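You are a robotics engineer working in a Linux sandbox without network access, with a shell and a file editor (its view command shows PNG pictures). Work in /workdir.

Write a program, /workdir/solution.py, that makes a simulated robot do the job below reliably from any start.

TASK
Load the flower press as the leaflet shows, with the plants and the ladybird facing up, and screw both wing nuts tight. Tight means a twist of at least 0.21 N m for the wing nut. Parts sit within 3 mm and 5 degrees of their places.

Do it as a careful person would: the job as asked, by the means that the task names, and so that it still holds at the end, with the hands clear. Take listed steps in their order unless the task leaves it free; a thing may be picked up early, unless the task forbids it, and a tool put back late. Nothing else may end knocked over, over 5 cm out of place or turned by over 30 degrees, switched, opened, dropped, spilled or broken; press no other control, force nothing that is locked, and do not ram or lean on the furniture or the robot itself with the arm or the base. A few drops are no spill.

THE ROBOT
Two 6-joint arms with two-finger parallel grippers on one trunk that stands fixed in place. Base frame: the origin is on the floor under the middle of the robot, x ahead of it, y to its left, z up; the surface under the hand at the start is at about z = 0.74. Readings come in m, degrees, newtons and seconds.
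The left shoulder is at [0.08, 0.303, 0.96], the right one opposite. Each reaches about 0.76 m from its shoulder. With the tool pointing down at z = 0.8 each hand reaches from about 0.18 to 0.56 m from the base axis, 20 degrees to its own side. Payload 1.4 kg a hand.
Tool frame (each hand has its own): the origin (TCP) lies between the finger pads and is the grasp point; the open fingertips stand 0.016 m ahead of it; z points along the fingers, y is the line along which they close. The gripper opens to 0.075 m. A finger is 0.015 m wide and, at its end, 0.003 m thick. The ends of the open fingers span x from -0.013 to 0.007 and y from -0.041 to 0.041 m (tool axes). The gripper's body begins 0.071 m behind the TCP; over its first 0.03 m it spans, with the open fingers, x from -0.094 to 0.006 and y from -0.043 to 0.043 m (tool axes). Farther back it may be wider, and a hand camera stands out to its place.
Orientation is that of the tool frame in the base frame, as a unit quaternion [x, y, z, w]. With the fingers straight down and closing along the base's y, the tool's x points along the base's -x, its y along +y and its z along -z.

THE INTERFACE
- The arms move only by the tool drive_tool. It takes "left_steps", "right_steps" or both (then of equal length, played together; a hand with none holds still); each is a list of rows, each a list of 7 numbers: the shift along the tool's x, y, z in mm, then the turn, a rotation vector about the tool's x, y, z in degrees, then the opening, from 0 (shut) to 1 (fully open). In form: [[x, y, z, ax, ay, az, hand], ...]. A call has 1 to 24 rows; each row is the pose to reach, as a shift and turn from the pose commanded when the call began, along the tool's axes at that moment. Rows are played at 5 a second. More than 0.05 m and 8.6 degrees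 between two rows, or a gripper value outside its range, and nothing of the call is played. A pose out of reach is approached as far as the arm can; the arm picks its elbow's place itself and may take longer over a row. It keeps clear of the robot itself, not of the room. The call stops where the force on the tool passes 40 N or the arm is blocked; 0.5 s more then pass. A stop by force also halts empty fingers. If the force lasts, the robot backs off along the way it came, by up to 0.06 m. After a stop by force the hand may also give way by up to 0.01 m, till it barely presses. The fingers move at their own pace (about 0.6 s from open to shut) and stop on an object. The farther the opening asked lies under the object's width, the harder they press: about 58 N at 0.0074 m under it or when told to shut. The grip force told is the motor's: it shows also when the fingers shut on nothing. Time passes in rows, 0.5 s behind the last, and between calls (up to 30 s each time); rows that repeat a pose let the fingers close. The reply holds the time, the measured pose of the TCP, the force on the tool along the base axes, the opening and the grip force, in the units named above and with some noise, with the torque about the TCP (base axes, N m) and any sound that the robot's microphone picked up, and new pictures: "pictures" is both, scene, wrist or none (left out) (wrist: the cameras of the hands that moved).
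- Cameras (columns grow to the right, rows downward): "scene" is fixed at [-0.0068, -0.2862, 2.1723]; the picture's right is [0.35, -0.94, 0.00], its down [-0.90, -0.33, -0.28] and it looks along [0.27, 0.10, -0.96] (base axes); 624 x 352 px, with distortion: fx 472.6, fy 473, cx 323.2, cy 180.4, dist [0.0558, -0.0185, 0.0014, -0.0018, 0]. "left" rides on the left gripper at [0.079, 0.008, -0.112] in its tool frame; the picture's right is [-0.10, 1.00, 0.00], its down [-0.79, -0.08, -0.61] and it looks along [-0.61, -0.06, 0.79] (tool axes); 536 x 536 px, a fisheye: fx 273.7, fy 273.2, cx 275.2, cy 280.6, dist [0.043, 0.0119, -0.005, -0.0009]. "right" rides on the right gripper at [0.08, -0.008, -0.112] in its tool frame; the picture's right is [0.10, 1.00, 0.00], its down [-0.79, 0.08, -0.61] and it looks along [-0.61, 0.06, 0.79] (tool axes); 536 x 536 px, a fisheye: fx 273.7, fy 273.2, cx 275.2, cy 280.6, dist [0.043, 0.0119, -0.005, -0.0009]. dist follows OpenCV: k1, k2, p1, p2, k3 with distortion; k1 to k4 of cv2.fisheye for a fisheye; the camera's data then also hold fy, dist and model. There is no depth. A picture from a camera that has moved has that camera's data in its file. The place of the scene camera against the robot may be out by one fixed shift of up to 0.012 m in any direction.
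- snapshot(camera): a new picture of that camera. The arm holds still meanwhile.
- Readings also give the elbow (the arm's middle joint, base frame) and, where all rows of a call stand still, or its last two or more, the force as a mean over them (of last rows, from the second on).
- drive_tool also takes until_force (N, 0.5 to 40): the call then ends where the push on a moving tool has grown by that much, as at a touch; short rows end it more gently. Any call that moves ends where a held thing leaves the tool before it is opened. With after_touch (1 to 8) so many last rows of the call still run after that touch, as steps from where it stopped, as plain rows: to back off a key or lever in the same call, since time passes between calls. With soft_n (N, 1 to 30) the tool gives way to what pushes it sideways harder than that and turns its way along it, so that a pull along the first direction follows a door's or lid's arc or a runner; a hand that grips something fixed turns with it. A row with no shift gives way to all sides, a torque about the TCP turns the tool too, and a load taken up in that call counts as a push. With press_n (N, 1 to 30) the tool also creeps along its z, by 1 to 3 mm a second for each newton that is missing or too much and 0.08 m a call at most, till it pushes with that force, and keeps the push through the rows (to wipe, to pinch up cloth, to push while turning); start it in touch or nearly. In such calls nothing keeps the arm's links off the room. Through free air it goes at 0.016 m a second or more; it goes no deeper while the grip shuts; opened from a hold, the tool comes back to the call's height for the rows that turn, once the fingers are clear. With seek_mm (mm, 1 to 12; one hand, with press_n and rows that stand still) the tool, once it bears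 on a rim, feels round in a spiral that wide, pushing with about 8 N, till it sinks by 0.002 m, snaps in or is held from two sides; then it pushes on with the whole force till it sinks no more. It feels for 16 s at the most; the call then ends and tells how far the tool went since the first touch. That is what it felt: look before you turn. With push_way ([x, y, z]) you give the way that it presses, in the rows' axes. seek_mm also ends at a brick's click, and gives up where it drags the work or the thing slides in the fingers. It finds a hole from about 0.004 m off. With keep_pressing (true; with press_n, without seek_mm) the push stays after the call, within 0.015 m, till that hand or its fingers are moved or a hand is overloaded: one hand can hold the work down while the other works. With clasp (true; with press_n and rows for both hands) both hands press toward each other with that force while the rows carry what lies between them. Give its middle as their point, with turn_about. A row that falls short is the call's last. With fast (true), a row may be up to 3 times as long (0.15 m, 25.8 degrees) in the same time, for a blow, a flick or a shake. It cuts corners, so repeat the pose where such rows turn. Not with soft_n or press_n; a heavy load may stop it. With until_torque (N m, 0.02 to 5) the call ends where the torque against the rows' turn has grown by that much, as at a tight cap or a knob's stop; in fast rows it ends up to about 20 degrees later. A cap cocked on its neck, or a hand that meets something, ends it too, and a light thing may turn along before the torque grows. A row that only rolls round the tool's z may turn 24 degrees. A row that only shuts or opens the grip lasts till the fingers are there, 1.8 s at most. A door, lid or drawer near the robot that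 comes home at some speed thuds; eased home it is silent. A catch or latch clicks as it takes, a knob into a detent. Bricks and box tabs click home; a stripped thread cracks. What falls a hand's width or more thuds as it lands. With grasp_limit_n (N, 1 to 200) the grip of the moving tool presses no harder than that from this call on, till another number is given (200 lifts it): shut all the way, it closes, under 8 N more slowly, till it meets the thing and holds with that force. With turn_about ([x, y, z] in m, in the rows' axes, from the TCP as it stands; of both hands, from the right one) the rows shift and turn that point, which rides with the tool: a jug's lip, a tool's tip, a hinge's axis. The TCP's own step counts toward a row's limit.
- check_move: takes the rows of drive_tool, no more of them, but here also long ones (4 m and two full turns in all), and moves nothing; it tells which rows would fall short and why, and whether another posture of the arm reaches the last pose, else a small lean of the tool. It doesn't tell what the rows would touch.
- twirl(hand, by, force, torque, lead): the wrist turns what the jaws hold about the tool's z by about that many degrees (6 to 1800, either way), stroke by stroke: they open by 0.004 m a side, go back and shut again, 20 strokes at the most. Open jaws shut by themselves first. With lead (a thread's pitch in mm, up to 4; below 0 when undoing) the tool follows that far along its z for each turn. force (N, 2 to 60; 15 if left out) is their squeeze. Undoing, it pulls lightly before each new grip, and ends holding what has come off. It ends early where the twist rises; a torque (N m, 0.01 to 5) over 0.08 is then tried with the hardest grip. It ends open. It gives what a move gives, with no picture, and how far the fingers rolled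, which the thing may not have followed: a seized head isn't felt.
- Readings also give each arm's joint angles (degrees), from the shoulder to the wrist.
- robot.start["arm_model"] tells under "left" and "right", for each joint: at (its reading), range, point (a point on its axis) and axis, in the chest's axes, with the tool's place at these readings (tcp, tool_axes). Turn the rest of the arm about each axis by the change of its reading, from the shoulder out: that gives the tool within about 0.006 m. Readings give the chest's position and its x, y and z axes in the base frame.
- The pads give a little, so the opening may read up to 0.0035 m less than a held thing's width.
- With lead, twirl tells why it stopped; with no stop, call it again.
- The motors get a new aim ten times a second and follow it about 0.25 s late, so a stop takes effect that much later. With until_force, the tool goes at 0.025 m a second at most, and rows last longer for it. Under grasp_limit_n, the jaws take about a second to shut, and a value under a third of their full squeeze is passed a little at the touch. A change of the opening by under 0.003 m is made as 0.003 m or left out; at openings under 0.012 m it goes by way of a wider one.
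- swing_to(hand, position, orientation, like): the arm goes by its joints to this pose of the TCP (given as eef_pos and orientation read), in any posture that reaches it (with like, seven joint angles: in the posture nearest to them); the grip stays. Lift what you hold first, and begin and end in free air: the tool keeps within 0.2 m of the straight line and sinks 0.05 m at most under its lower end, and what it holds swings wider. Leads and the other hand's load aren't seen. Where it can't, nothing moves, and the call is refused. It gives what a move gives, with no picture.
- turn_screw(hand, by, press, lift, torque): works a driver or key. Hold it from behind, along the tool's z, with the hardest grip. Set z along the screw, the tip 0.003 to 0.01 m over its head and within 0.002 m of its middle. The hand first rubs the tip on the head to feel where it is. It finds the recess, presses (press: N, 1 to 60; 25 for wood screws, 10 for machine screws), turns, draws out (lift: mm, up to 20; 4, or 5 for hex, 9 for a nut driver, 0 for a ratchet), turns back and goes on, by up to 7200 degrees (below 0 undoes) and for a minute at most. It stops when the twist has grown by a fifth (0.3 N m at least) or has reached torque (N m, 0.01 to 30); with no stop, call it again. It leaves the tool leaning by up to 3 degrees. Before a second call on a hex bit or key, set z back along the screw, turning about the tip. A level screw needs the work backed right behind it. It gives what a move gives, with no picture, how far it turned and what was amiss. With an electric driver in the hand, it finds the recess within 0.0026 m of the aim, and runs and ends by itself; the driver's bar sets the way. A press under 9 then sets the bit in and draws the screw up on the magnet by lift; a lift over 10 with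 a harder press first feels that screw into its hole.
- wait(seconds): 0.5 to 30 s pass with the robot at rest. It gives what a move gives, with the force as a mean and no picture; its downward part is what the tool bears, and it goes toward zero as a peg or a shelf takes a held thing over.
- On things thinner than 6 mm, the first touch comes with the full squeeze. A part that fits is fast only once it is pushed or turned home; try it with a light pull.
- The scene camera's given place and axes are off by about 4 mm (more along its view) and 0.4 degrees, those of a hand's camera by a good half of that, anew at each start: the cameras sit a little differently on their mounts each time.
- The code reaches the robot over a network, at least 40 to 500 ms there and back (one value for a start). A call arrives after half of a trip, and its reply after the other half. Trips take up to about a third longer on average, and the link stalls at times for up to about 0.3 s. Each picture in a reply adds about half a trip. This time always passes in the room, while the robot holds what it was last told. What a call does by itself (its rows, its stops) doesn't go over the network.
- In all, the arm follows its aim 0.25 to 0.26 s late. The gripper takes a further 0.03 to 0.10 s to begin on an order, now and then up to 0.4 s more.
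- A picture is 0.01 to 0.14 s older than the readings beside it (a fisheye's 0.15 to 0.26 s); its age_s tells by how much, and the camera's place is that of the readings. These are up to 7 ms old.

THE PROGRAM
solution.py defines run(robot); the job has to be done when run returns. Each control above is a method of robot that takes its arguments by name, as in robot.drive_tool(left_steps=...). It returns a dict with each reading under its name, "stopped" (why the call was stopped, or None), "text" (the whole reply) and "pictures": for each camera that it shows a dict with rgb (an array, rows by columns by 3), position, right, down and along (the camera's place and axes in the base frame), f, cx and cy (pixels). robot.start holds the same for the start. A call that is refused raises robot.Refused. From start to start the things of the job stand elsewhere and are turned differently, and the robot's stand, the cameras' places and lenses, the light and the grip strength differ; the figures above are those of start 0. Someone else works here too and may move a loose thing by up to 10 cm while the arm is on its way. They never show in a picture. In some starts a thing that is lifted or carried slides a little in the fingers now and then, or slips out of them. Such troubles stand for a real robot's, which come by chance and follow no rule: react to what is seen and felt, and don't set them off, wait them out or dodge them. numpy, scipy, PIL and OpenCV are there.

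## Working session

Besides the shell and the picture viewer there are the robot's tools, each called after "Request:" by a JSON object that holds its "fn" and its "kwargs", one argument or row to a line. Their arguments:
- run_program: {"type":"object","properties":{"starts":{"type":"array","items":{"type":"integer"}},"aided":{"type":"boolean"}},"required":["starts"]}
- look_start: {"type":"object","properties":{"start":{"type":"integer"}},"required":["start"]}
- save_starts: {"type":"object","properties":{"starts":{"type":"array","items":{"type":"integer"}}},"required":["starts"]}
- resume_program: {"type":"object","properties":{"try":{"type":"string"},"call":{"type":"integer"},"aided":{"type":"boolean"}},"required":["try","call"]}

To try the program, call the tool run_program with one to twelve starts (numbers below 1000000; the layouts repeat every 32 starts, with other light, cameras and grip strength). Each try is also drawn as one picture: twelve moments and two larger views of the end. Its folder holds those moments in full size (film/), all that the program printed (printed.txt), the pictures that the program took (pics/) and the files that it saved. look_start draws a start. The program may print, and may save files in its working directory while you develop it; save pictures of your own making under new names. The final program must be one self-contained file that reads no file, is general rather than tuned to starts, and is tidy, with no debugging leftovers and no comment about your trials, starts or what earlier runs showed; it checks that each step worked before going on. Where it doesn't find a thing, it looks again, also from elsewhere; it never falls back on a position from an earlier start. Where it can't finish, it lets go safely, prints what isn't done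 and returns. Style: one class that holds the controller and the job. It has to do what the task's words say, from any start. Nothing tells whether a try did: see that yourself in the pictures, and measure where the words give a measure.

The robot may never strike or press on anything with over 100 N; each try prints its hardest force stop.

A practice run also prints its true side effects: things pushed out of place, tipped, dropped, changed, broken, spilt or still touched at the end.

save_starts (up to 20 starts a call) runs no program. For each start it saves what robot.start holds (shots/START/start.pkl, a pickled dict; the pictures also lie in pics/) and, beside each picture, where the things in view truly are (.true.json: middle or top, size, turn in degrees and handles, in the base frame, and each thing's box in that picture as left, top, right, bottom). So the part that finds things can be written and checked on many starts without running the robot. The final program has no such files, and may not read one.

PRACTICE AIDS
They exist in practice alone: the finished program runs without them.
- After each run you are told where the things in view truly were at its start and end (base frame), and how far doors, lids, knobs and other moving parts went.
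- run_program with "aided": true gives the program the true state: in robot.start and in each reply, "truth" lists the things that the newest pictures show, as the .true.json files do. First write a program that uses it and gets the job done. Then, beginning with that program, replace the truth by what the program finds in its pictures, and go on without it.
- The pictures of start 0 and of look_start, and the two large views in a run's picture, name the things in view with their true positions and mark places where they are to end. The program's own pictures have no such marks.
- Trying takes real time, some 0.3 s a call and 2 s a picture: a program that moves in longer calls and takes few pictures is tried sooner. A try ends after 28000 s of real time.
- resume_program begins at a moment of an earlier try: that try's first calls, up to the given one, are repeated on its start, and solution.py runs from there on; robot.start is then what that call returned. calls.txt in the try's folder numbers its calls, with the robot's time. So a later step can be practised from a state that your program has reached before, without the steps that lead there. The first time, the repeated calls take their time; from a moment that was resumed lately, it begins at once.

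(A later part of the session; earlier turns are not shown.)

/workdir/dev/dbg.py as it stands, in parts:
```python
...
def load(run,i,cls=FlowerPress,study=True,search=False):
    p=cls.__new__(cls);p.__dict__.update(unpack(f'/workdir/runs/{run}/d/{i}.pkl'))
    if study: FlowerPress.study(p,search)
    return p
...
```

Request:
{"fn": "run_program", "kwargs": {
  "starts": [327,328,329,330,331,332,333,334,335,336,337,338]
}}

```text
start 327: the program ran to its end; ended at 1238 s after 531 calls; force stops 0; side effects: none; picture: runs/054_start327/film.png
truly, at the start (base frame, m): flower press base middle [0.549, -0.205, 0.762], turned -154.0 degrees; daisy blotter middle [0.459, -0.044, 0.753], turned -90.0 degrees; corrugated card middle [0.509, -0.402, 0.754], turned -101.0 degrees; fern blotter middle [0.598, -0.42, 0.753], turned -101.0 degrees; corrugated card middle [0.369, -0.044, 0.754], turned -90.0 degrees; ladybird board middle [0.549, -0.044, 0.756], turned -90.0 degrees; wing nut middle [0.368, -0.286, 0.747], turned -150.0 degrees; wing nut middle [0.429, -0.387, 0.747], turned -75.0 degrees; drying rest middle [0.459, -0.044, 0.746], turned -90.0 degrees; tail spike piece middle [0.432, 0.185, 0.768], turned 0.0 degrees; stubby screwdriver middle [0.333, 0.271, 0.792], turned 86.0 degrees; orange rib middle [0.478, 0.185, 0.793], turned 0.0 degrees; slotted stand middle [0.478, 0.185, 0.747], turned -90.0 degrees; short leg frame middle [0.524, 0.185, 0.786], turned 0.0 degrees; drying rest middle [0.553, -0.411, 0.746], turned -101.0 degrees; cross screw middle [0.333, 0.33, 0.752], turned 110.0 degrees
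truly, at the end (base frame, m): flower press base middle [0.538, -0.21, 0.762], turned -154.0 degrees; daisy blotter middle [0.537, -0.21, 0.755], turned -154.0 degrees; corrugated card middle [0.538, -0.211, 0.759], turned 26.0 degrees; fern blotter middle [0.537, -0.21, 0.762], turned -154.0 degrees; corrugated card middle [0.537, -0.21, 0.766], turned -154.0 degrees; ladybird board middle [0.538, -0.211, 0.772], turned -154.0 degrees; wing nut middle [0.477, -0.24, 0.786], turned 176.0 degrees; wing nut middle [0.6, -0.181, 0.786], turned 72.0 degrees; stubby screwdriver middle [0.333, 0.271, 0.792], turned 86.0 degrees; cross screw middle [0.333, 0.37, 0.752], turned 90.0 degrees; cross screw middle [0.333, 0.33, 0.752], turned 110.0 degrees; fittings stand middle [0.333, 0.379, 0.758], turned -90.0 degrees; name plate middle [0.333, 0.475, 0.762], turned -90.0 degrees; dinosaur stand middle [0.464, 0.42, 0.748], turned -90.0 degrees; tail spike piece middle [0.432, 0.185, 0.768], turned 0.0 degrees; orange rib middle [0.478, 0.185, 0.793], turned 0.0 degrees
The press is loaded; its wing nuts bore 0.27 and 0.26 N m.

start 328: the program ran to its end; ended at 1448 s after 622 calls; force stops 0; side effects: none; picture: runs/054_start328/film.png
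truly, at the start (base frame, m): flower press base middle [0.473, -0.173, 0.762], turned -7.0 degrees; daisy blotter middle [0.52, -0.035, 0.753], turned -96.0 degrees; corrugated card middle [0.533, -0.509, 0.754], turned -101.0 degrees; fern blotter middle [0.621, -0.527, 0.753], turned -101.0 degrees; corrugated card middle [0.43, -0.025, 0.754], turned -96.0 degrees; ladybird board middle [0.609, -0.045, 0.756], turned -96.0 degrees; wing nut middle [0.498, -0.37, 0.747], turned 27.0 degrees; wing nut middle [0.482, -0.266, 0.747], turned -149.0 degrees; stubby screwdriver middle [0.333, 0.271, 0.792], turned 86.0 degrees; cross screw middle [0.333, 0.37, 0.752], turned 90.0 degrees; cross screw middle [0.333, 0.33, 0.752], turned 110.0 degrees; fittings stand middle [0.333, 0.379, 0.758], turned -90.0 degrees; name plate middle [0.333, 0.475, 0.762], turned -90.0 degrees; dinosaur stand middle [0.464, 0.42, 0.748], turned -90.0 degrees; tail spike piece middle [0.432, 0.185, 0.768], turned 0.0 degrees; orange rib middle [0.478, 0.185, 0.793], turned 0.0 degrees
truly, at the end (base frame, m): flower press base middle [0.485, -0.167, 0.762], turned -8.0 degrees; daisy blotter middle [0.484, -0.167, 0.755], turned 172.0 degrees; corrugated card middle [0.484, -0.168, 0.759], turned -8.0 degrees; fern blotter middle [0.484, -0.167, 0.762], turned 172.0 degrees; corrugated card middle [0.484, -0.168, 0.766], turned 173.0 degrees; ladybird board middle [0.484, -0.168, 0.772], turned 173.0 degrees; wing nut middle [0.417, -0.158, 0.786], turned 4.0 degrees; wing nut middle [0.552, -0.176, 0.786], turned 175.0 degrees; stubby screwdriver middle [0.333, 0.271, 0.792], turned 86.0 degrees; cross screw middle [0.333, 0.37, 0.752], turned 90.0 degrees; cross screw middle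 [0.333, 0.33, 0.752], turned 110.0 degrees; fittings stand middle [0.333, 0.379, 0.758], turned -90.0 degrees; name plate middle [0.333, 0.475, 0.762], turned -90.0 degrees; dinosaur stand middle [0.464, 0.42, 0.748], turned -90.0 degrees; tail spike piece middle [0.432, 0.185, 0.768], turned 0.0 degrees; orange rib middle [0.478, 0.185, 0.793], turned 0.0 degrees
The press is loaded; its wing nuts bore 0.26 and 0.30 N m.

start 329: the program ran to its end; ended at 1334 s after 589 calls; force stops 0; side effects: none; picture: runs/054_start329/film.png
truly, at the start (base frame, m): flower press base middle [0.441, -0.333, 0.762], turned -180.0 degrees; daisy blotter middle [0.562, -0.066, 0.753], turned -76.0 degrees; corrugated card middle [0.499, -0.474, 0.754], turned -76.0 degrees; fern blotter middle [0.586, -0.452, 0.753], turned -76.0 degrees; corrugated card middle [0.475, -0.087, 0.754], turned -76.0 degrees; ladybird board middle [0.649, -0.045, 0.756], turned -76.0 degrees; wing nut middle [0.364, -0.124, 0.747], turned -43.0 degrees; wing nut middle [0.465, -0.597, 0.747], turned 99.0 degrees; stubby screwdriver middle [0.333, 0.271, 0.792], turned 86.0 degrees; cross screw middle [0.333, 0.33, 0.752], turned 110.0 degrees; cross screw middle [0.333, 0.37, 0.752], turned 90.0 degrees; fittings stand middle [0.333, 0.379, 0.758], turned -90.0 degrees; name plate middle [0.333, 0.475, 0.762], turned -90.0 degrees; dinosaur stand middle [0.464, 0.42, 0.748], turned -90.0 degrees; tail spike piece middle [0.432, 0.185, 0.768], turned 0.0 degrees; orange rib middle [0.478, 0.185, 0.793], turned 0.0 degrees
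truly, at the end (base frame, m): flower press base middle [0.431, -0.326, 0.762], turned -175.0 degrees; daisy blotter middle [0.432, -0.326, 0.755], turned -175.0 degrees; corrugated card middle [0.432, -0.326, 0.759], turned 5.0 degrees; fern blotter middle [0.432, -0.326, 0.762], turned -175.0 degrees; corrugated card middle [0.432, -0.326, 0.766], turned -175.0 degrees; ladybird board middle [0.432, -0.326, 0.772], turned -175.0 degrees; wing nut middle [0.499, -0.32, 0.786], turned 161.0 degrees; wing nut middle [0.364, -0.331, 0.786], turned 161.0 degrees; stubby screwdriver middle [0.333, 0.271, 0.792], turned 86.0 degrees; cross screw middle [0.333, 0.33, 0.752], turned 110.0 degrees; cross screw middle [0.333, 0.37, 0.752], turned 90.0 degrees; fittings stand middle [0.333, 0.379, 0.758], turned -90.0 degrees; name plate middle [0.333, 0.475, 0.762], turned -90.0 degrees; dinosaur stand middle [0.464, 0.42, 0.748], turned -90.0 degrees; tail spike piece middle [0.432, 0.185, 0.768], turned 0.0 degrees; orange rib middle [0.478, 0.185, 0.793], turned 0.0 degrees
The press is loaded; its wing nuts bore 0.28 and 0.28 N m.

start 330: the program ran to its end; ended at 1380 s after 520 calls; force stops 0; side effects: none; picture: runs/054_start330/film.png
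truly, at the start (base frame, m): flower press base middle [0.39, -0.373, 0.762], turned 89.0 degrees; daisy blotter middle [0.52, -0.059, 0.753], turned -74.0 degrees; corrugated card middle [0.515, -0.439, 0.754], turned -102.0 degrees; fern blotter middle [0.603, -0.458, 0.753], turned -102.0 degrees; corrugated card middle [0.433, -0.085, 0.754], turned -74.0 degrees; ladybird board middle [0.606, -0.034, 0.756], turned -74.0 degrees; wing nut middle [0.525, -0.23, 0.747], turned 141.0 degrees; wing nut middle [0.579, -0.272, 0.747], turned -179.0 degrees; stubby screwdriver middle [0.333, 0.271, 0.792], turned 86.0 degrees; cross screw middle [0.333, 0.33, 0.752], turned 110.0 degrees; cross screw middle [0.333, 0.37, 0.752], turned 90.0 degrees; fittings stand middle [0.333, 0.379, 0.758], turned -90.0 degrees; name plate middle [0.333, 0.475, 0.762], turned -90.0 degrees; dinosaur stand middle [0.464, 0.42, 0.748], turned -90.0 degrees; tail spike piece middle [0.432, 0.185, 0.768], turned 0.0 degrees; orange rib middle [0.478, 0.185, 0.793], turned 0.0 degrees
truly, at the end (base frame, m): flower press base middle [0.377, -0.372, 0.762], turned 84.0 degrees; daisy blotter middle [0.378, -0.372, 0.755], turned -95.0 degrees; corrugated card middle [0.377, -0.372, 0.759], turned -95.0 degrees; fern blotter middle [0.377, -0.372, 0.762], turned -95.0 degrees; corrugated card middle [0.378, -0.372, 0.766], turned -95.0 degrees; ladybird board middle [0.377, -0.372, 0.772], turned -95.0 degrees; wing nut middle [0.37, -0.44, 0.786], turned 138.0 degrees; wing nut middle [0.384, -0.305, 0.786], turned -40.0 degrees; stubby screwdriver middle [0.333, 0.271, 0.792], turned 86.0 degrees; cross screw middle [0.333, 0.33, 0.752], turned 110.0 degrees; cross screw middle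 [0.333, 0.37, 0.752], turned 90.0 degrees; fittings stand middle [0.333, 0.379, 0.758], turned -90.0 degrees; name plate middle [0.333, 0.475, 0.762], turned -90.0 degrees; dinosaur stand middle [0.464, 0.42, 0.748], turned -90.0 degrees; tail spike piece middle [0.432, 0.185, 0.768], turned 0.0 degrees; orange rib middle [0.478, 0.185, 0.793], turned 0.0 degrees
The press is loaded; its wing nuts bore 0.28 and 0.29 N m.

start 331: the program ran to its end; ended at 1022 s after 464 calls; force stops 0; side effects: none; picture: runs/054_start331/film.png
truly, at the start (base frame, m): flower press base middle [0.526, -0.331, 0.762], turned -88.0 degrees; daisy blotter middle [0.436, -0.11, 0.753], turned -60.0 degrees; corrugated card middle [0.393, -0.552, 0.754], turned -67.0 degrees; fern blotter middle [0.476, -0.516, 0.753], turned -67.0 degrees; corrugated card middle [0.358, -0.155, 0.754], turned -60.0 degrees; ladybird board middle [0.514, -0.064, 0.756], turned -60.0 degrees; wing nut middle [0.336, -0.318, 0.747], turned 147.0 degrees; wing nut middle [0.418, -0.345, 0.747], turned -178.0 degrees; drying rest middle [0.436, -0.11, 0.746], turned -60.0 degrees; tail spike piece middle [0.382, 0.135, 0.768], turned 0.0 degrees; orange rib middle [0.428, 0.135, 0.793], turned 0.0 degrees; stubby screwdriver middle [0.283, 0.221, 0.792], turned 86.0 degrees; slotted stand middle [0.428, 0.135, 0.747], turned -90.0 degrees; short leg frame middle [0.474, 0.135, 0.786], turned 0.0 degrees; drying rest middle [0.434, -0.534, 0.746], turned -67.0 degrees; cross screw middle [0.283, 0.28, 0.752], turned 110.0 degrees
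truly, at the end (base frame, m): flower press base middle [0.541, -0.335, 0.762], turned -103.0 degrees; daisy blotter middle [0.541, -0.334, 0.755], turned -103.0 degrees; corrugated card middle [0.541, -0.335, 0.759], turned -103.0 degrees; fern blotter middle [0.54, -0.334, 0.762], turned -103.0 degrees; corrugated card middle [0.541, -0.334, 0.766], turned -103.0 degrees; ladybird board middle [0.54, -0.334, 0.772], turned -103.0 degrees; wing nut middle [0.525, -0.401, 0.786], turned 79.0 degrees; wing nut middle [0.557, -0.269, 0.786], turned 152.0 degrees; name plate middle [0.283, 0.425, 0.762], turned -90.0 degrees; stubby screwdriver middle [0.283, 0.221, 0.792], turned 86.0 degrees; cross screw middle [0.283, 0.32, 0.752], turned 90.0 degrees; cross screw middle [0.283, 0.28, 0.752], turned 110.0 degrees; fittings stand middle [0.283, 0.329, 0.758], turned -90.0 degrees; dinosaur stand middle [0.414, 0.37, 0.748], turned -90.0 degrees; drying rest middle [0.432, -0.534, 0.746], turned -67.0 degrees; dinosaur backbone middle [0.543, 0.357, 0.792], turned -90.0 degrees
The press is loaded; its wing nuts bore 0.28 and 0.28 N m.

start 332: the program ran to its end; ended at 1195 s after 529 calls; force stops 0; side effects: none; picture: runs/054_start332/film.png
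truly, at the start (base frame, m): flower press base middle [0.397, -0.433, 0.762], turned -57.0 degrees; daisy blotter middle [0.528, -0.078, 0.753], turned -98.0 degrees; corrugated card middle [0.519, -0.46, 0.754], turned -85.0 degrees; fern blotter middle [0.609, -0.452, 0.753], turned -85.0 degrees; corrugated card middle [0.439, -0.066, 0.754], turned -98.0 degrees; ladybird board middle [0.617, -0.09, 0.756], turned -98.0 degrees; wing nut middle [0.42, -0.241, 0.747], turned 21.0 degrees; wing nut middle [0.495, -0.313, 0.747], turned 72.0 degrees; stubby screwdriver middle [0.333, 0.271, 0.792], turned 86.0 degrees; cross screw middle [0.333, 0.33, 0.752], turned 110.0 degrees; cross screw middle [0.333, 0.37, 0.752], turned 90.0 degrees; fittings stand middle [0.333, 0.379, 0.758], turned -90.0 degrees; name plate middle [0.333, 0.475, 0.762], turned -90.0 degrees; dinosaur stand middle [0.464, 0.42, 0.748], turned -90.0 degrees; tail spike piece middle [0.432, 0.185, 0.768], turned 0.0 degrees; orange rib middle [0.478, 0.185, 0.793], turned 0.0 degrees
truly, at the end (base frame, m): flower press base middle [0.397, -0.434, 0.762], turned -70.0 degrees; daisy blotter middle [0.397, -0.434, 0.755], turned 110.0 degrees; corrugated card middle [0.397, -0.434, 0.759], turned -70.0 degrees; fern blotter middle [0.397, -0.434, 0.762], turned 110.0 degrees; corrugated card middle [0.398, -0.434, 0.766], turned 111.0 degrees; ladybird board middle [0.397, -0.434, 0.772], turned 110.0 degrees; wing nut middle [0.374, -0.37, 0.786], turned 151.0 degrees; wing nut middle [0.421, -0.497, 0.786], turned 51.0 degrees; stubby screwdriver middle [0.333, 0.271, 0.792], turned 86.0 degrees; cross screw middle [0.333, 0.33, 0.752], turned 110.0 degrees; cross screw middle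 [0.333, 0.37, 0.752], turned 90.0 degrees; fittings stand middle [0.333, 0.379, 0.758], turned -90.0 degrees; name plate middle [0.333, 0.475, 0.762], turned -90.0 degrees; dinosaur stand middle [0.464, 0.42, 0.748], turned -90.0 degrees; tail spike piece middle [0.432, 0.185, 0.768], turned 0.0 degrees; orange rib middle [0.478, 0.185, 0.793], turned 0.0 degrees
The press is loaded; its wing nuts bore 0.29 and 0.29 N m.

start 333: the program ran to its end; ended at 1208 s after 538 calls; force stops 0; side effects: none; picture: runs/054_start333/film.png
truly, at the start (base frame, m): flower press base middle [0.417, -0.328, 0.762], turned -99.0 degrees; daisy blotter middle [0.455, -0.076, 0.753], turned -85.0 degrees; corrugated card middle [0.427, -0.532, 0.754], turned -100.0 degrees; fern blotter middle [0.515, -0.548, 0.753], turned -100.0 degrees; corrugated card middle [0.366, -0.084, 0.754], turned -85.0 degrees; ladybird board middle [0.545, -0.067, 0.756], turned -85.0 degrees; wing nut middle [0.586, -0.466, 0.747], turned -81.0 degrees; wing nut middle [0.345, -0.342, 0.747], turned -61.0 degrees; stubby screwdriver middle [0.283, 0.221, 0.792], turned 86.0 degrees; cross screw middle [0.283, 0.32, 0.752], turned 90.0 degrees; name plate middle [0.283, 0.425, 0.762], turned -90.0 degrees; cross screw middle [0.283, 0.28, 0.752], turned 110.0 degrees; fittings stand middle [0.283, 0.329, 0.758], turned -90.0 degrees; dinosaur stand middle [0.414, 0.37, 0.748], turned -90.0 degrees; dinosaur backbone middle [0.543, 0.356, 0.792], turned -90.0 degrees; orange rib middle [0.428, 0.135, 0.793], turned 0.0 degrees
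truly, at the end (base frame, m): flower press base middle [0.402, -0.328, 0.762], turned -98.0 degrees; daisy blotter middle [0.403, -0.327, 0.755], turned -98.0 degrees; corrugated card middle [0.403, -0.328, 0.759], turned -98.0 degrees; fern blotter middle [0.403, -0.327, 0.762], turned -98.0 degrees; corrugated card middle [0.402, -0.327, 0.766], turned -98.0 degrees; ladybird board middle [0.401, -0.327, 0.772], turned -98.0 degrees; wing nut middle [0.393, -0.395, 0.786], turned 18.0 degrees; wing nut middle [0.411, -0.26, 0.786], turned 176.0 degrees; stubby screwdriver middle [0.283, 0.221, 0.792], turned 86.0 degrees; cross screw middle [0.283, 0.32, 0.752], turned 90.0 degrees; name plate middle [0.283, 0.425, 0.762], turned -90.0 degrees; cross screw middle [0.283, 0.28, 0.752], turned 110.0 degrees; fittings stand middle [0.283, 0.329, 0.758], turned -90.0 degrees; dinosaur stand middle [0.414, 0.37, 0.748], turned -90.0 degrees; dinosaur backbone middle [0.543, 0.356, 0.792], turned -90.0 degrees; orange rib middle [0.428, 0.135, 0.793], turned 0.0 degrees
The press is loaded; its wing nuts bore 0.28 and 0.28 N m.

start 334: the program ran to its end; ended at 1285 s after 529 calls; force stops 0; side effects: none; picture: runs/054_start334/film.png
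truly, at the start (base frame, m): flower press base middle [0.47, -0.27, 0.762], turned -120.0 degrees; daisy blotter middle [0.524, -0.042, 0.753], turned -66.0 degrees; corrugated card middle [0.458, -0.466, 0.754], turned -110.0 degrees; fern blotter middle [0.543, -0.497, 0.753], turned -110.0 degrees; corrugated card middle [0.442, -0.079, 0.754], turned -66.0 degrees; ladybird board middle [0.606, -0.005, 0.756], turned -66.0 degrees; wing nut middle [0.398, -0.613, 0.747], turned -91.0 degrees; wing nut middle [0.356, -0.528, 0.747], turned -135.0 degrees; stubby screwdriver middle [0.333, 0.271, 0.792], turned 86.0 degrees; cross screw middle [0.333, 0.33, 0.752], turned 110.0 degrees; cross screw middle [0.333, 0.37, 0.752], turned 90.0 degrees; fittings stand middle [0.333, 0.379, 0.758], turned -90.0 degrees; name plate middle [0.333, 0.475, 0.762], turned -90.0 degrees; dinosaur stand middle [0.464, 0.42, 0.748], turned -90.0 degrees; tail spike piece middle [0.432, 0.185, 0.768], turned 0.0 degrees; orange rib middle [0.478, 0.185, 0.793], turned 0.0 degrees
truly, at the end (base frame, m): flower press base middle [0.461, -0.268, 0.762], turned -121.0 degrees; daisy blotter middle [0.46, -0.268, 0.755], turned 59.0 degrees; corrugated card middle [0.461, -0.267, 0.759], turned 59.0 degrees; fern blotter middle [0.46, -0.268, 0.762], turned 59.0 degrees; corrugated card middle [0.461, -0.267, 0.766], turned 59.0 degrees; ladybird board middle [0.461, -0.267, 0.772], turned 59.0 degrees; wing nut middle [0.497, -0.21, 0.786], turned 178.0 degrees; wing nut middle [0.426, -0.326, 0.786], turned 146.0 degrees; stubby screwdriver middle [0.333, 0.271, 0.792], turned 86.0 degrees; cross screw middle [0.333, 0.33, 0.752], turned 110.0 degrees; cross screw middle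 [0.333, 0.37, 0.752], turned 90.0 degrees; fittings stand middle [0.333, 0.379, 0.758], turned -90.0 degrees; name plate middle [0.333, 0.475, 0.762], turned -90.0 degrees; dinosaur stand middle [0.464, 0.42, 0.748], turned -90.0 degrees; tail spike piece middle [0.432, 0.185, 0.768], turned 0.0 degrees; orange rib middle [0.478, 0.185, 0.793], turned 0.0 degrees
The press is loaded; its wing nuts bore 0.26 and 0.28 N m.

start 335: the program ran to its end; ended at 1680 s after 717 calls; force stops 0; side effects: none; picture: runs/054_start335/film.png
truly, at the start (base frame, m): flower press base middle [0.502, -0.293, 0.762], turned -164.0 degrees; daisy blotter middle [0.46, -0.041, 0.753], turned -68.0 degrees; corrugated card middle [0.431, -0.494, 0.754], turned -87.0 degrees; fern blotter middle [0.521, -0.489, 0.753], turned -87.0 degrees; corrugated card middle [0.377, -0.076, 0.754], turned -68.0 degrees; ladybird board middle [0.543, -0.007, 0.756], turned -68.0 degrees; wing nut middle [0.332, -0.512, 0.747], turned 0.0 degrees; wing nut middle [0.617, -0.352, 0.747], turned 76.0 degrees; drying rest middle [0.476, -0.492, 0.746], turned -87.0 degrees; drying rest middle [0.46, -0.041, 0.746], turned -68.0 degrees; tail spike piece middle [0.382, 0.185, 0.768], turned 0.0 degrees; orange rib middle [0.428, 0.185, 0.793], turned 0.0 degrees; stubby screwdriver middle [0.283, 0.271, 0.792], turned 86.0 degrees; short leg frame middle [0.474, 0.185, 0.786], turned 0.0 degrees; slotted stand middle [0.428, 0.185, 0.747], turned -90.0 degrees; fittings stand middle [0.283, 0.379, 0.758], turned -90.0 degrees
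truly, at the end (base frame, m): flower press base middle [0.483, -0.277, 0.762], turned -173.0 degrees; daisy blotter middle [0.482, -0.276, 0.755], turned 6.0 degrees; corrugated card middle [0.482, -0.277, 0.759], turned 6.0 degrees; fern blotter middle [0.482, -0.276, 0.762], turned 7.0 degrees; corrugated card middle [0.482, -0.277, 0.766], turned 7.0 degrees; ladybird board middle [0.482, -0.277, 0.772], turned 7.0 degrees; wing nut middle [0.415, -0.285, 0.786], turned -20.0 degrees; wing nut middle [0.55, -0.269, 0.786], turned -18.0 degrees; stubby screwdriver middle [0.283, 0.271, 0.792], turned 86.0 degrees; cross screw middle [0.283, 0.37, 0.752], turned 90.0 degrees; fittings stand middle [0.283, 0.379, 0.758], turned -90.0 degrees; name plate middle [0.283, 0.475, 0.762], turned -90.0 degrees; dinosaur stand middle [0.414, 0.42, 0.748], turned -90.0 degrees; orange rib middle [0.428, 0.185, 0.793], turned 0.0 degrees; tail spike piece middle [0.382, 0.185, 0.768], turned 0.0 degrees; drying rest middle [0.476, -0.492, 0.746], turned -87.0 degrees
The press is loaded; its wing nuts bore 0.29 and 0.30 N m.

start 336: the program ran to its end; ended at 1232 s after 498 calls; force stops 0; side effects: none; picture: runs/054_start336/film.png
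truly, at the start (base frame, m): flower press base middle [0.492, -0.293, 0.762], turned 177.0 degrees; daisy blotter middle [0.375, -0.056, 0.753], turned -89.0 degrees; corrugated card middle [0.383, -0.47, 0.754], turned -90.0 degrees; fern blotter middle [0.473, -0.47, 0.753], turned -90.0 degrees; corrugated card middle [0.285, -0.057, 0.754], turned -89.0 degrees; ladybird board middle [0.465, -0.054, 0.756], turned -89.0 degrees; wing nut middle [0.524, -0.182, 0.747], turned -126.0 degrees; wing nut middle [0.318, -0.344, 0.747], turned 99.0 degrees; stubby screwdriver middle [0.233, 0.271, 0.792], turned 86.0 degrees; cross screw middle [0.233, 0.33, 0.752], turned 110.0 degrees; cross screw middle [0.233, 0.37, 0.752], turned 90.0 degrees; fittings stand middle [0.233, 0.379, 0.758], turned -90.0 degrees; dinosaur stand middle [0.364, 0.42, 0.748], turned -90.0 degrees; orange rib middle [0.378, 0.185, 0.793], turned 0.0 degrees; name plate middle [0.233, 0.475, 0.762], turned -90.0 degrees; dinosaur backbone middle [0.493, 0.407, 0.792], turned -90.0 degrees
truly, at the end (base frame, m): flower press base middle [0.487, -0.292, 0.762], turned -179.0 degrees; daisy blotter middle [0.488, -0.292, 0.755], turned -179.0 degrees; corrugated card middle [0.488, -0.293, 0.759], turned 1.0 degrees; fern blotter middle [0.488, -0.293, 0.762], turned -179.0 degrees; corrugated card middle [0.488, -0.292, 0.766], turned -179.0 degrees; ladybird board middle [0.488, -0.293, 0.772], turned -179.0 degrees; wing nut middle [0.419, -0.294, 0.786], turned 173.0 degrees; wing nut middle [0.555, -0.291, 0.786], turned 162.0 degrees; stubby screwdriver middle [0.233, 0.271, 0.792], turned 86.0 degrees; cross screw middle [0.233, 0.33, 0.752], turned 110.0 degrees; cross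 screw middle [0.233, 0.37, 0.752], turned 90.0 degrees; fittings stand middle [0.233, 0.379, 0.758], turned -90.0 degrees; dinosaur stand middle [0.364, 0.42, 0.748], turned -90.0 degrees; orange rib middle [0.378, 0.185, 0.793], turned 0.0 degrees; name plate middle [0.233, 0.475, 0.762], turned -90.0 degrees; dinosaur backbone middle [0.493, 0.407, 0.792], turned -90.0 degrees
The press is loaded; its wing nuts bore 0.29 and 0.31 N m.

start 337: the program ran to its end; ended at 1320 s after 598 calls; force stops 0; side effects: none; picture: runs/054_start337/film.png
truly, at the start (base frame, m): flower press base middle [0.46, -0.185, 0.762], turned 12.0 degrees; daisy blotter middle [0.546, -0.027, 0.753], turned -93.0 degrees; corrugated card middle [0.395, -0.403, 0.754], turned -91.0 degrees; fern blotter middle [0.485, -0.404, 0.753], turned -91.0 degrees; corrugated card middle [0.456, -0.022, 0.754], turned -93.0 degrees; ladybird board middle [0.635, -0.031, 0.756], turned -93.0 degrees; wing nut middle [0.308, -0.215, 0.747], turned -176.0 degrees; wing nut middle [0.47, -0.263, 0.747], turned 130.0 degrees; stubby screwdriver middle [0.283, 0.271, 0.792], turned 86.0 degrees; cross screw middle [0.283, 0.37, 0.752], turned 90.0 degrees; cross screw middle [0.283, 0.33, 0.752], turned 110.0 degrees; fittings stand middle [0.283, 0.379, 0.758], turned -90.0 degrees; name plate middle [0.283, 0.475, 0.762], turned -90.0 degrees; dinosaur stand middle [0.414, 0.42, 0.748], turned -90.0 degrees; orange rib middle [0.428, 0.185, 0.793], turned 0.0 degrees; tail spike piece middle [0.382, 0.185, 0.768], turned 0.0 degrees
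truly, at the end (base frame, m): flower press base middle [0.45, -0.152, 0.762], turned -2.0 degrees; daisy blotter middle [0.45, -0.152, 0.755], turned 178.0 degrees; corrugated card middle [0.45, -0.152, 0.759], turned -2.0 degrees; fern blotter middle [0.45, -0.151, 0.762], turned 178.0 degrees; corrugated card middle [0.45, -0.152, 0.766], turned 178.0 degrees; ladybird board middle [0.45, -0.151, 0.772], turned 178.0 degrees; wing nut middle [0.382, -0.149, 0.786], turned -174.0 degrees; wing nut middle [0.518, -0.154, 0.786], turned -37.0 degrees; stubby screwdriver middle [0.283, 0.271, 0.792], turned 86.0 degrees; cross screw middle [0.283, 0.37, 0.752], turned 90.0 degrees; cross screw middle [0.283, 0.33, 0.752], turned 110.0 degrees; fittings stand middle [0.283, 0.379, 0.758], turned -90.0 degrees; name plate middle [0.283, 0.475, 0.762], turned -90.0 degrees; drying rest middle [0.44, -0.403, 0.746], turned -91.0 degrees; dinosaur stand middle [0.414, 0.42, 0.748], turned -90.0 degrees; orange rib middle [0.428, 0.185, 0.793], turned 0.0 degrees
The press is loaded; its wing nuts bore 0.26 and 0.28 N m.

start 338: the program ran to its end; ended at 1449 s after 565 calls; force stops 0; side effects: none; picture: runs/054_start338/film.png
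truly, at the start (base frame, m): flower press base middle [0.57, -0.292, 0.762], turned 178.0 degrees; daisy blotter middle [0.536, -0.126, 0.753], turned -111.0 degrees; corrugated card middle [0.488, -0.553, 0.754], turned -111.0 degrees; fern blotter middle [0.572, -0.585, 0.753], turned -111.0 degrees; corrugated card middle [0.452, -0.094, 0.754], turned -111.0 degrees; ladybird board middle [0.62, -0.158, 0.756], turned -111.0 degrees; wing nut middle [0.371, -0.281, 0.747], turned 10.0 degrees; wing nut middle [0.367, -0.408, 0.747], turned -96.0 degrees; stubby screwdriver middle [0.333, 0.221, 0.792], turned 86.0 degrees; cross screw middle [0.333, 0.32, 0.752], turned 90.0 degrees; name plate middle [0.333, 0.425, 0.762], turned -90.0 degrees; cross screw middle [0.333, 0.28, 0.752], turned 110.0 degrees; fittings stand middle [0.333, 0.329, 0.758], turned -90.0 degrees; dinosaur stand middle [0.464, 0.37, 0.748], turned -90.0 degrees; dinosaur head middle [0.33, 0.571, 0.751], turned -78.0 degrees; tail spike piece middle [0.432, 0.135, 0.768], turned 0.0 degrees
truly, at the end (base frame, m): flower press base middle [0.553, -0.294, 0.762], turned 178.0 degrees; daisy blotter middle [0.554, -0.294, 0.755], turned 178.0 degrees; corrugated card middle [0.554, -0.294, 0.759], turned -2.0 degrees; fern blotter middle [0.554, -0.294, 0.762], turned 178.0 degrees; corrugated card middle [0.554, -0.294, 0.766], turned 178.0 degrees; ladybird board middle [0.553, -0.294, 0.772], turned 178.0 degrees; wing nut middle [0.486, -0.291, 0.786], turned 168.0 degrees; wing nut middle [0.621, -0.296, 0.786], turned 165.0 degrees; stubby screwdriver middle [0.333, 0.221, 0.792], turned 86.0 degrees; cross screw middle [0.333, 0.32, 0.752], turned 90.0 degrees; name plate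 middle [0.333, 0.425, 0.762], turned -90.0 degrees; cross screw middle [0.333, 0.28, 0.752], turned 110.0 degrees; fittings stand middle [0.333, 0.329, 0.758], turned -90.0 degrees; dinosaur stand middle [0.464, 0.37, 0.748], turned -90.0 degrees; dinosaur head middle [0.33, 0.571, 0.751], turned -78.0 degrees; tail spike piece middle [0.432, 0.135, 0.768], turned 0.0 degrees
The press is loaded; its wing nuts bore 0.31 and 0.30 N m.
```

```bash
cd /workdir; cmp solution.py runs/054_start338/solution.py && echo same; cp solution.py dev/final_054.py; ls runs/054_start335; head -4 runs/054_start335/calls.txt | cut -c1-250; grep -il "thud\|slip\|left the\|stopp" runs/054_*/calls.txt runs/054_*/printed.txt; for d in runs/054_*; do echo $d $(ls $d/pics/*right.png | wc -l) $(grep -c swing_to $d/calls.txt); done; cat dev/pc.py; ls runs/054_start335/film | head -20
```

```text
same
calls.txt
film
film.png
pics
printed.txt
solution.py
1 1.6 s swing_to
2 4.2 s drive_tool
3 5.4 s drive_tool
4 10.8 s drive_tool
runs/054_start327 94 3
runs/054_start328 109 3
runs/054_start329 101 3
runs/054_start330 87 2
runs/054_start331 83 3
runs/054_start332 104 2
runs/054_start333 95 2
runs/054_start334 94 4
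runs/054_start335 119 7
runs/054_start336 96 2
runs/054_start337 108 4
runs/054_start338 94 2
# pc.py RUN from to [step] [cols] [size]: contact sheet of a final run's pictures, with the tool's place
import sys,glob,json,cv2,numpy as np
run,a,b=sys.argv[1],int(sys.argv[2]),int(sys.argv[3]);step,cols,size=(list(map(int,sys.argv[4:]))+[1,6,230][len(sys.argv)-4:])
fs=sorted((int(f.split('/')[-1].split('_')[0]),f) for f in glob.glob(f'/workdir/runs/{run}/pics/*_right.png'))
fs=[x for x in fs if a<=x[0]<=b][::step];ims=[]
for n,f in fs:
    j=json.load(open(f[:-3]+'json'));R=np.array([j['right'],j['down'],j['along']]).T
    M=np.array([[.1,1,0],[-.79,.08,-.61],[-.61,.06,.79]]).T;Rt=R@M.T;p=np.array(j['position'])-Rt@[.08,-.008,-.112]
    im=cv2.resize(cv2.imread(f),(size,size),interpolation=cv2.INTER_AREA);cv2.putText(im,'%d: %.0f %.0f %.0f'%(n,*p*1e3),(2,size-6),0,.45,(0,255,255),1);ims.append(im)
ims+=[ims[0]*0]*(-len(ims)%cols)
cv2.imwrite('/workdir/view/a.jpg',np.vstack([np.hstack(ims[k:k+cols]) for k in range(0,len(ims),cols)]));print([n for n,_ in fs])
00_0s.png
01_49s.png
02_105s.png
03_170s.png
04_269s.png
05_416s.png
06_571s.png
07_744s.png
08_919s.png
09_1135s.png
10_1402s.png
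11_1680s.png
```

```bash
cd /workdir; cat > dev/x5.py <<'E'
import glob,cv2,numpy as np,json
runs=sorted(glob.glob('runs/054_*'))
M=np.array([[.1,1,0],[-.79,.08,-.61],[-.61,.06,.79]]).T
def pics(d):
    out=[]
    for n,f in sorted((int(f.split('/')[-1].split('_')[0]),f) for f in glob.glob(d+'/pics/*_right.png')):
        j=json.load(open(f[:-3]+'json'));R=np.array([j['right'],j['down'],j['along']]).T
        out.append((n,f,np.array(j['position'])-R@M.T@[.08,-.008,-.112]))
    return out
for g in range(4):
    rows=[]
    for d in runs[3*g:3*g+3]:
        L=pics(d);first=next(i for i,x in enumerate(L) if x[2][2]<.81)
        keep=[x for i,x in enumerate(L) if i>=first and np.linalg.norm(x[2]-L[i-1][2])>.012]
        ims=[]
        for n,f,p in keep:
            im=cv2.resize(cv2.imread(f)[50:390,100:440],(104,104),interpolation=cv2.INTER_AREA);cv2.putText(im,'%s:%d'%(d[-3:],n),(1,100),0,.38,(0,255,255),1);ims.append(im)
        ims+=[ims[0]*0]*(-len(ims)%16)
        rows+=[np.hstack(ims[k:k+16]) for k in range(0,len(ims),16)]
    cv2.imwrite('view/f%d.jpg'%g,np.vstack(rows),[1,88]);print(len(rows))
E
python dev/x5.py
```

```text
13
11
13
12
```

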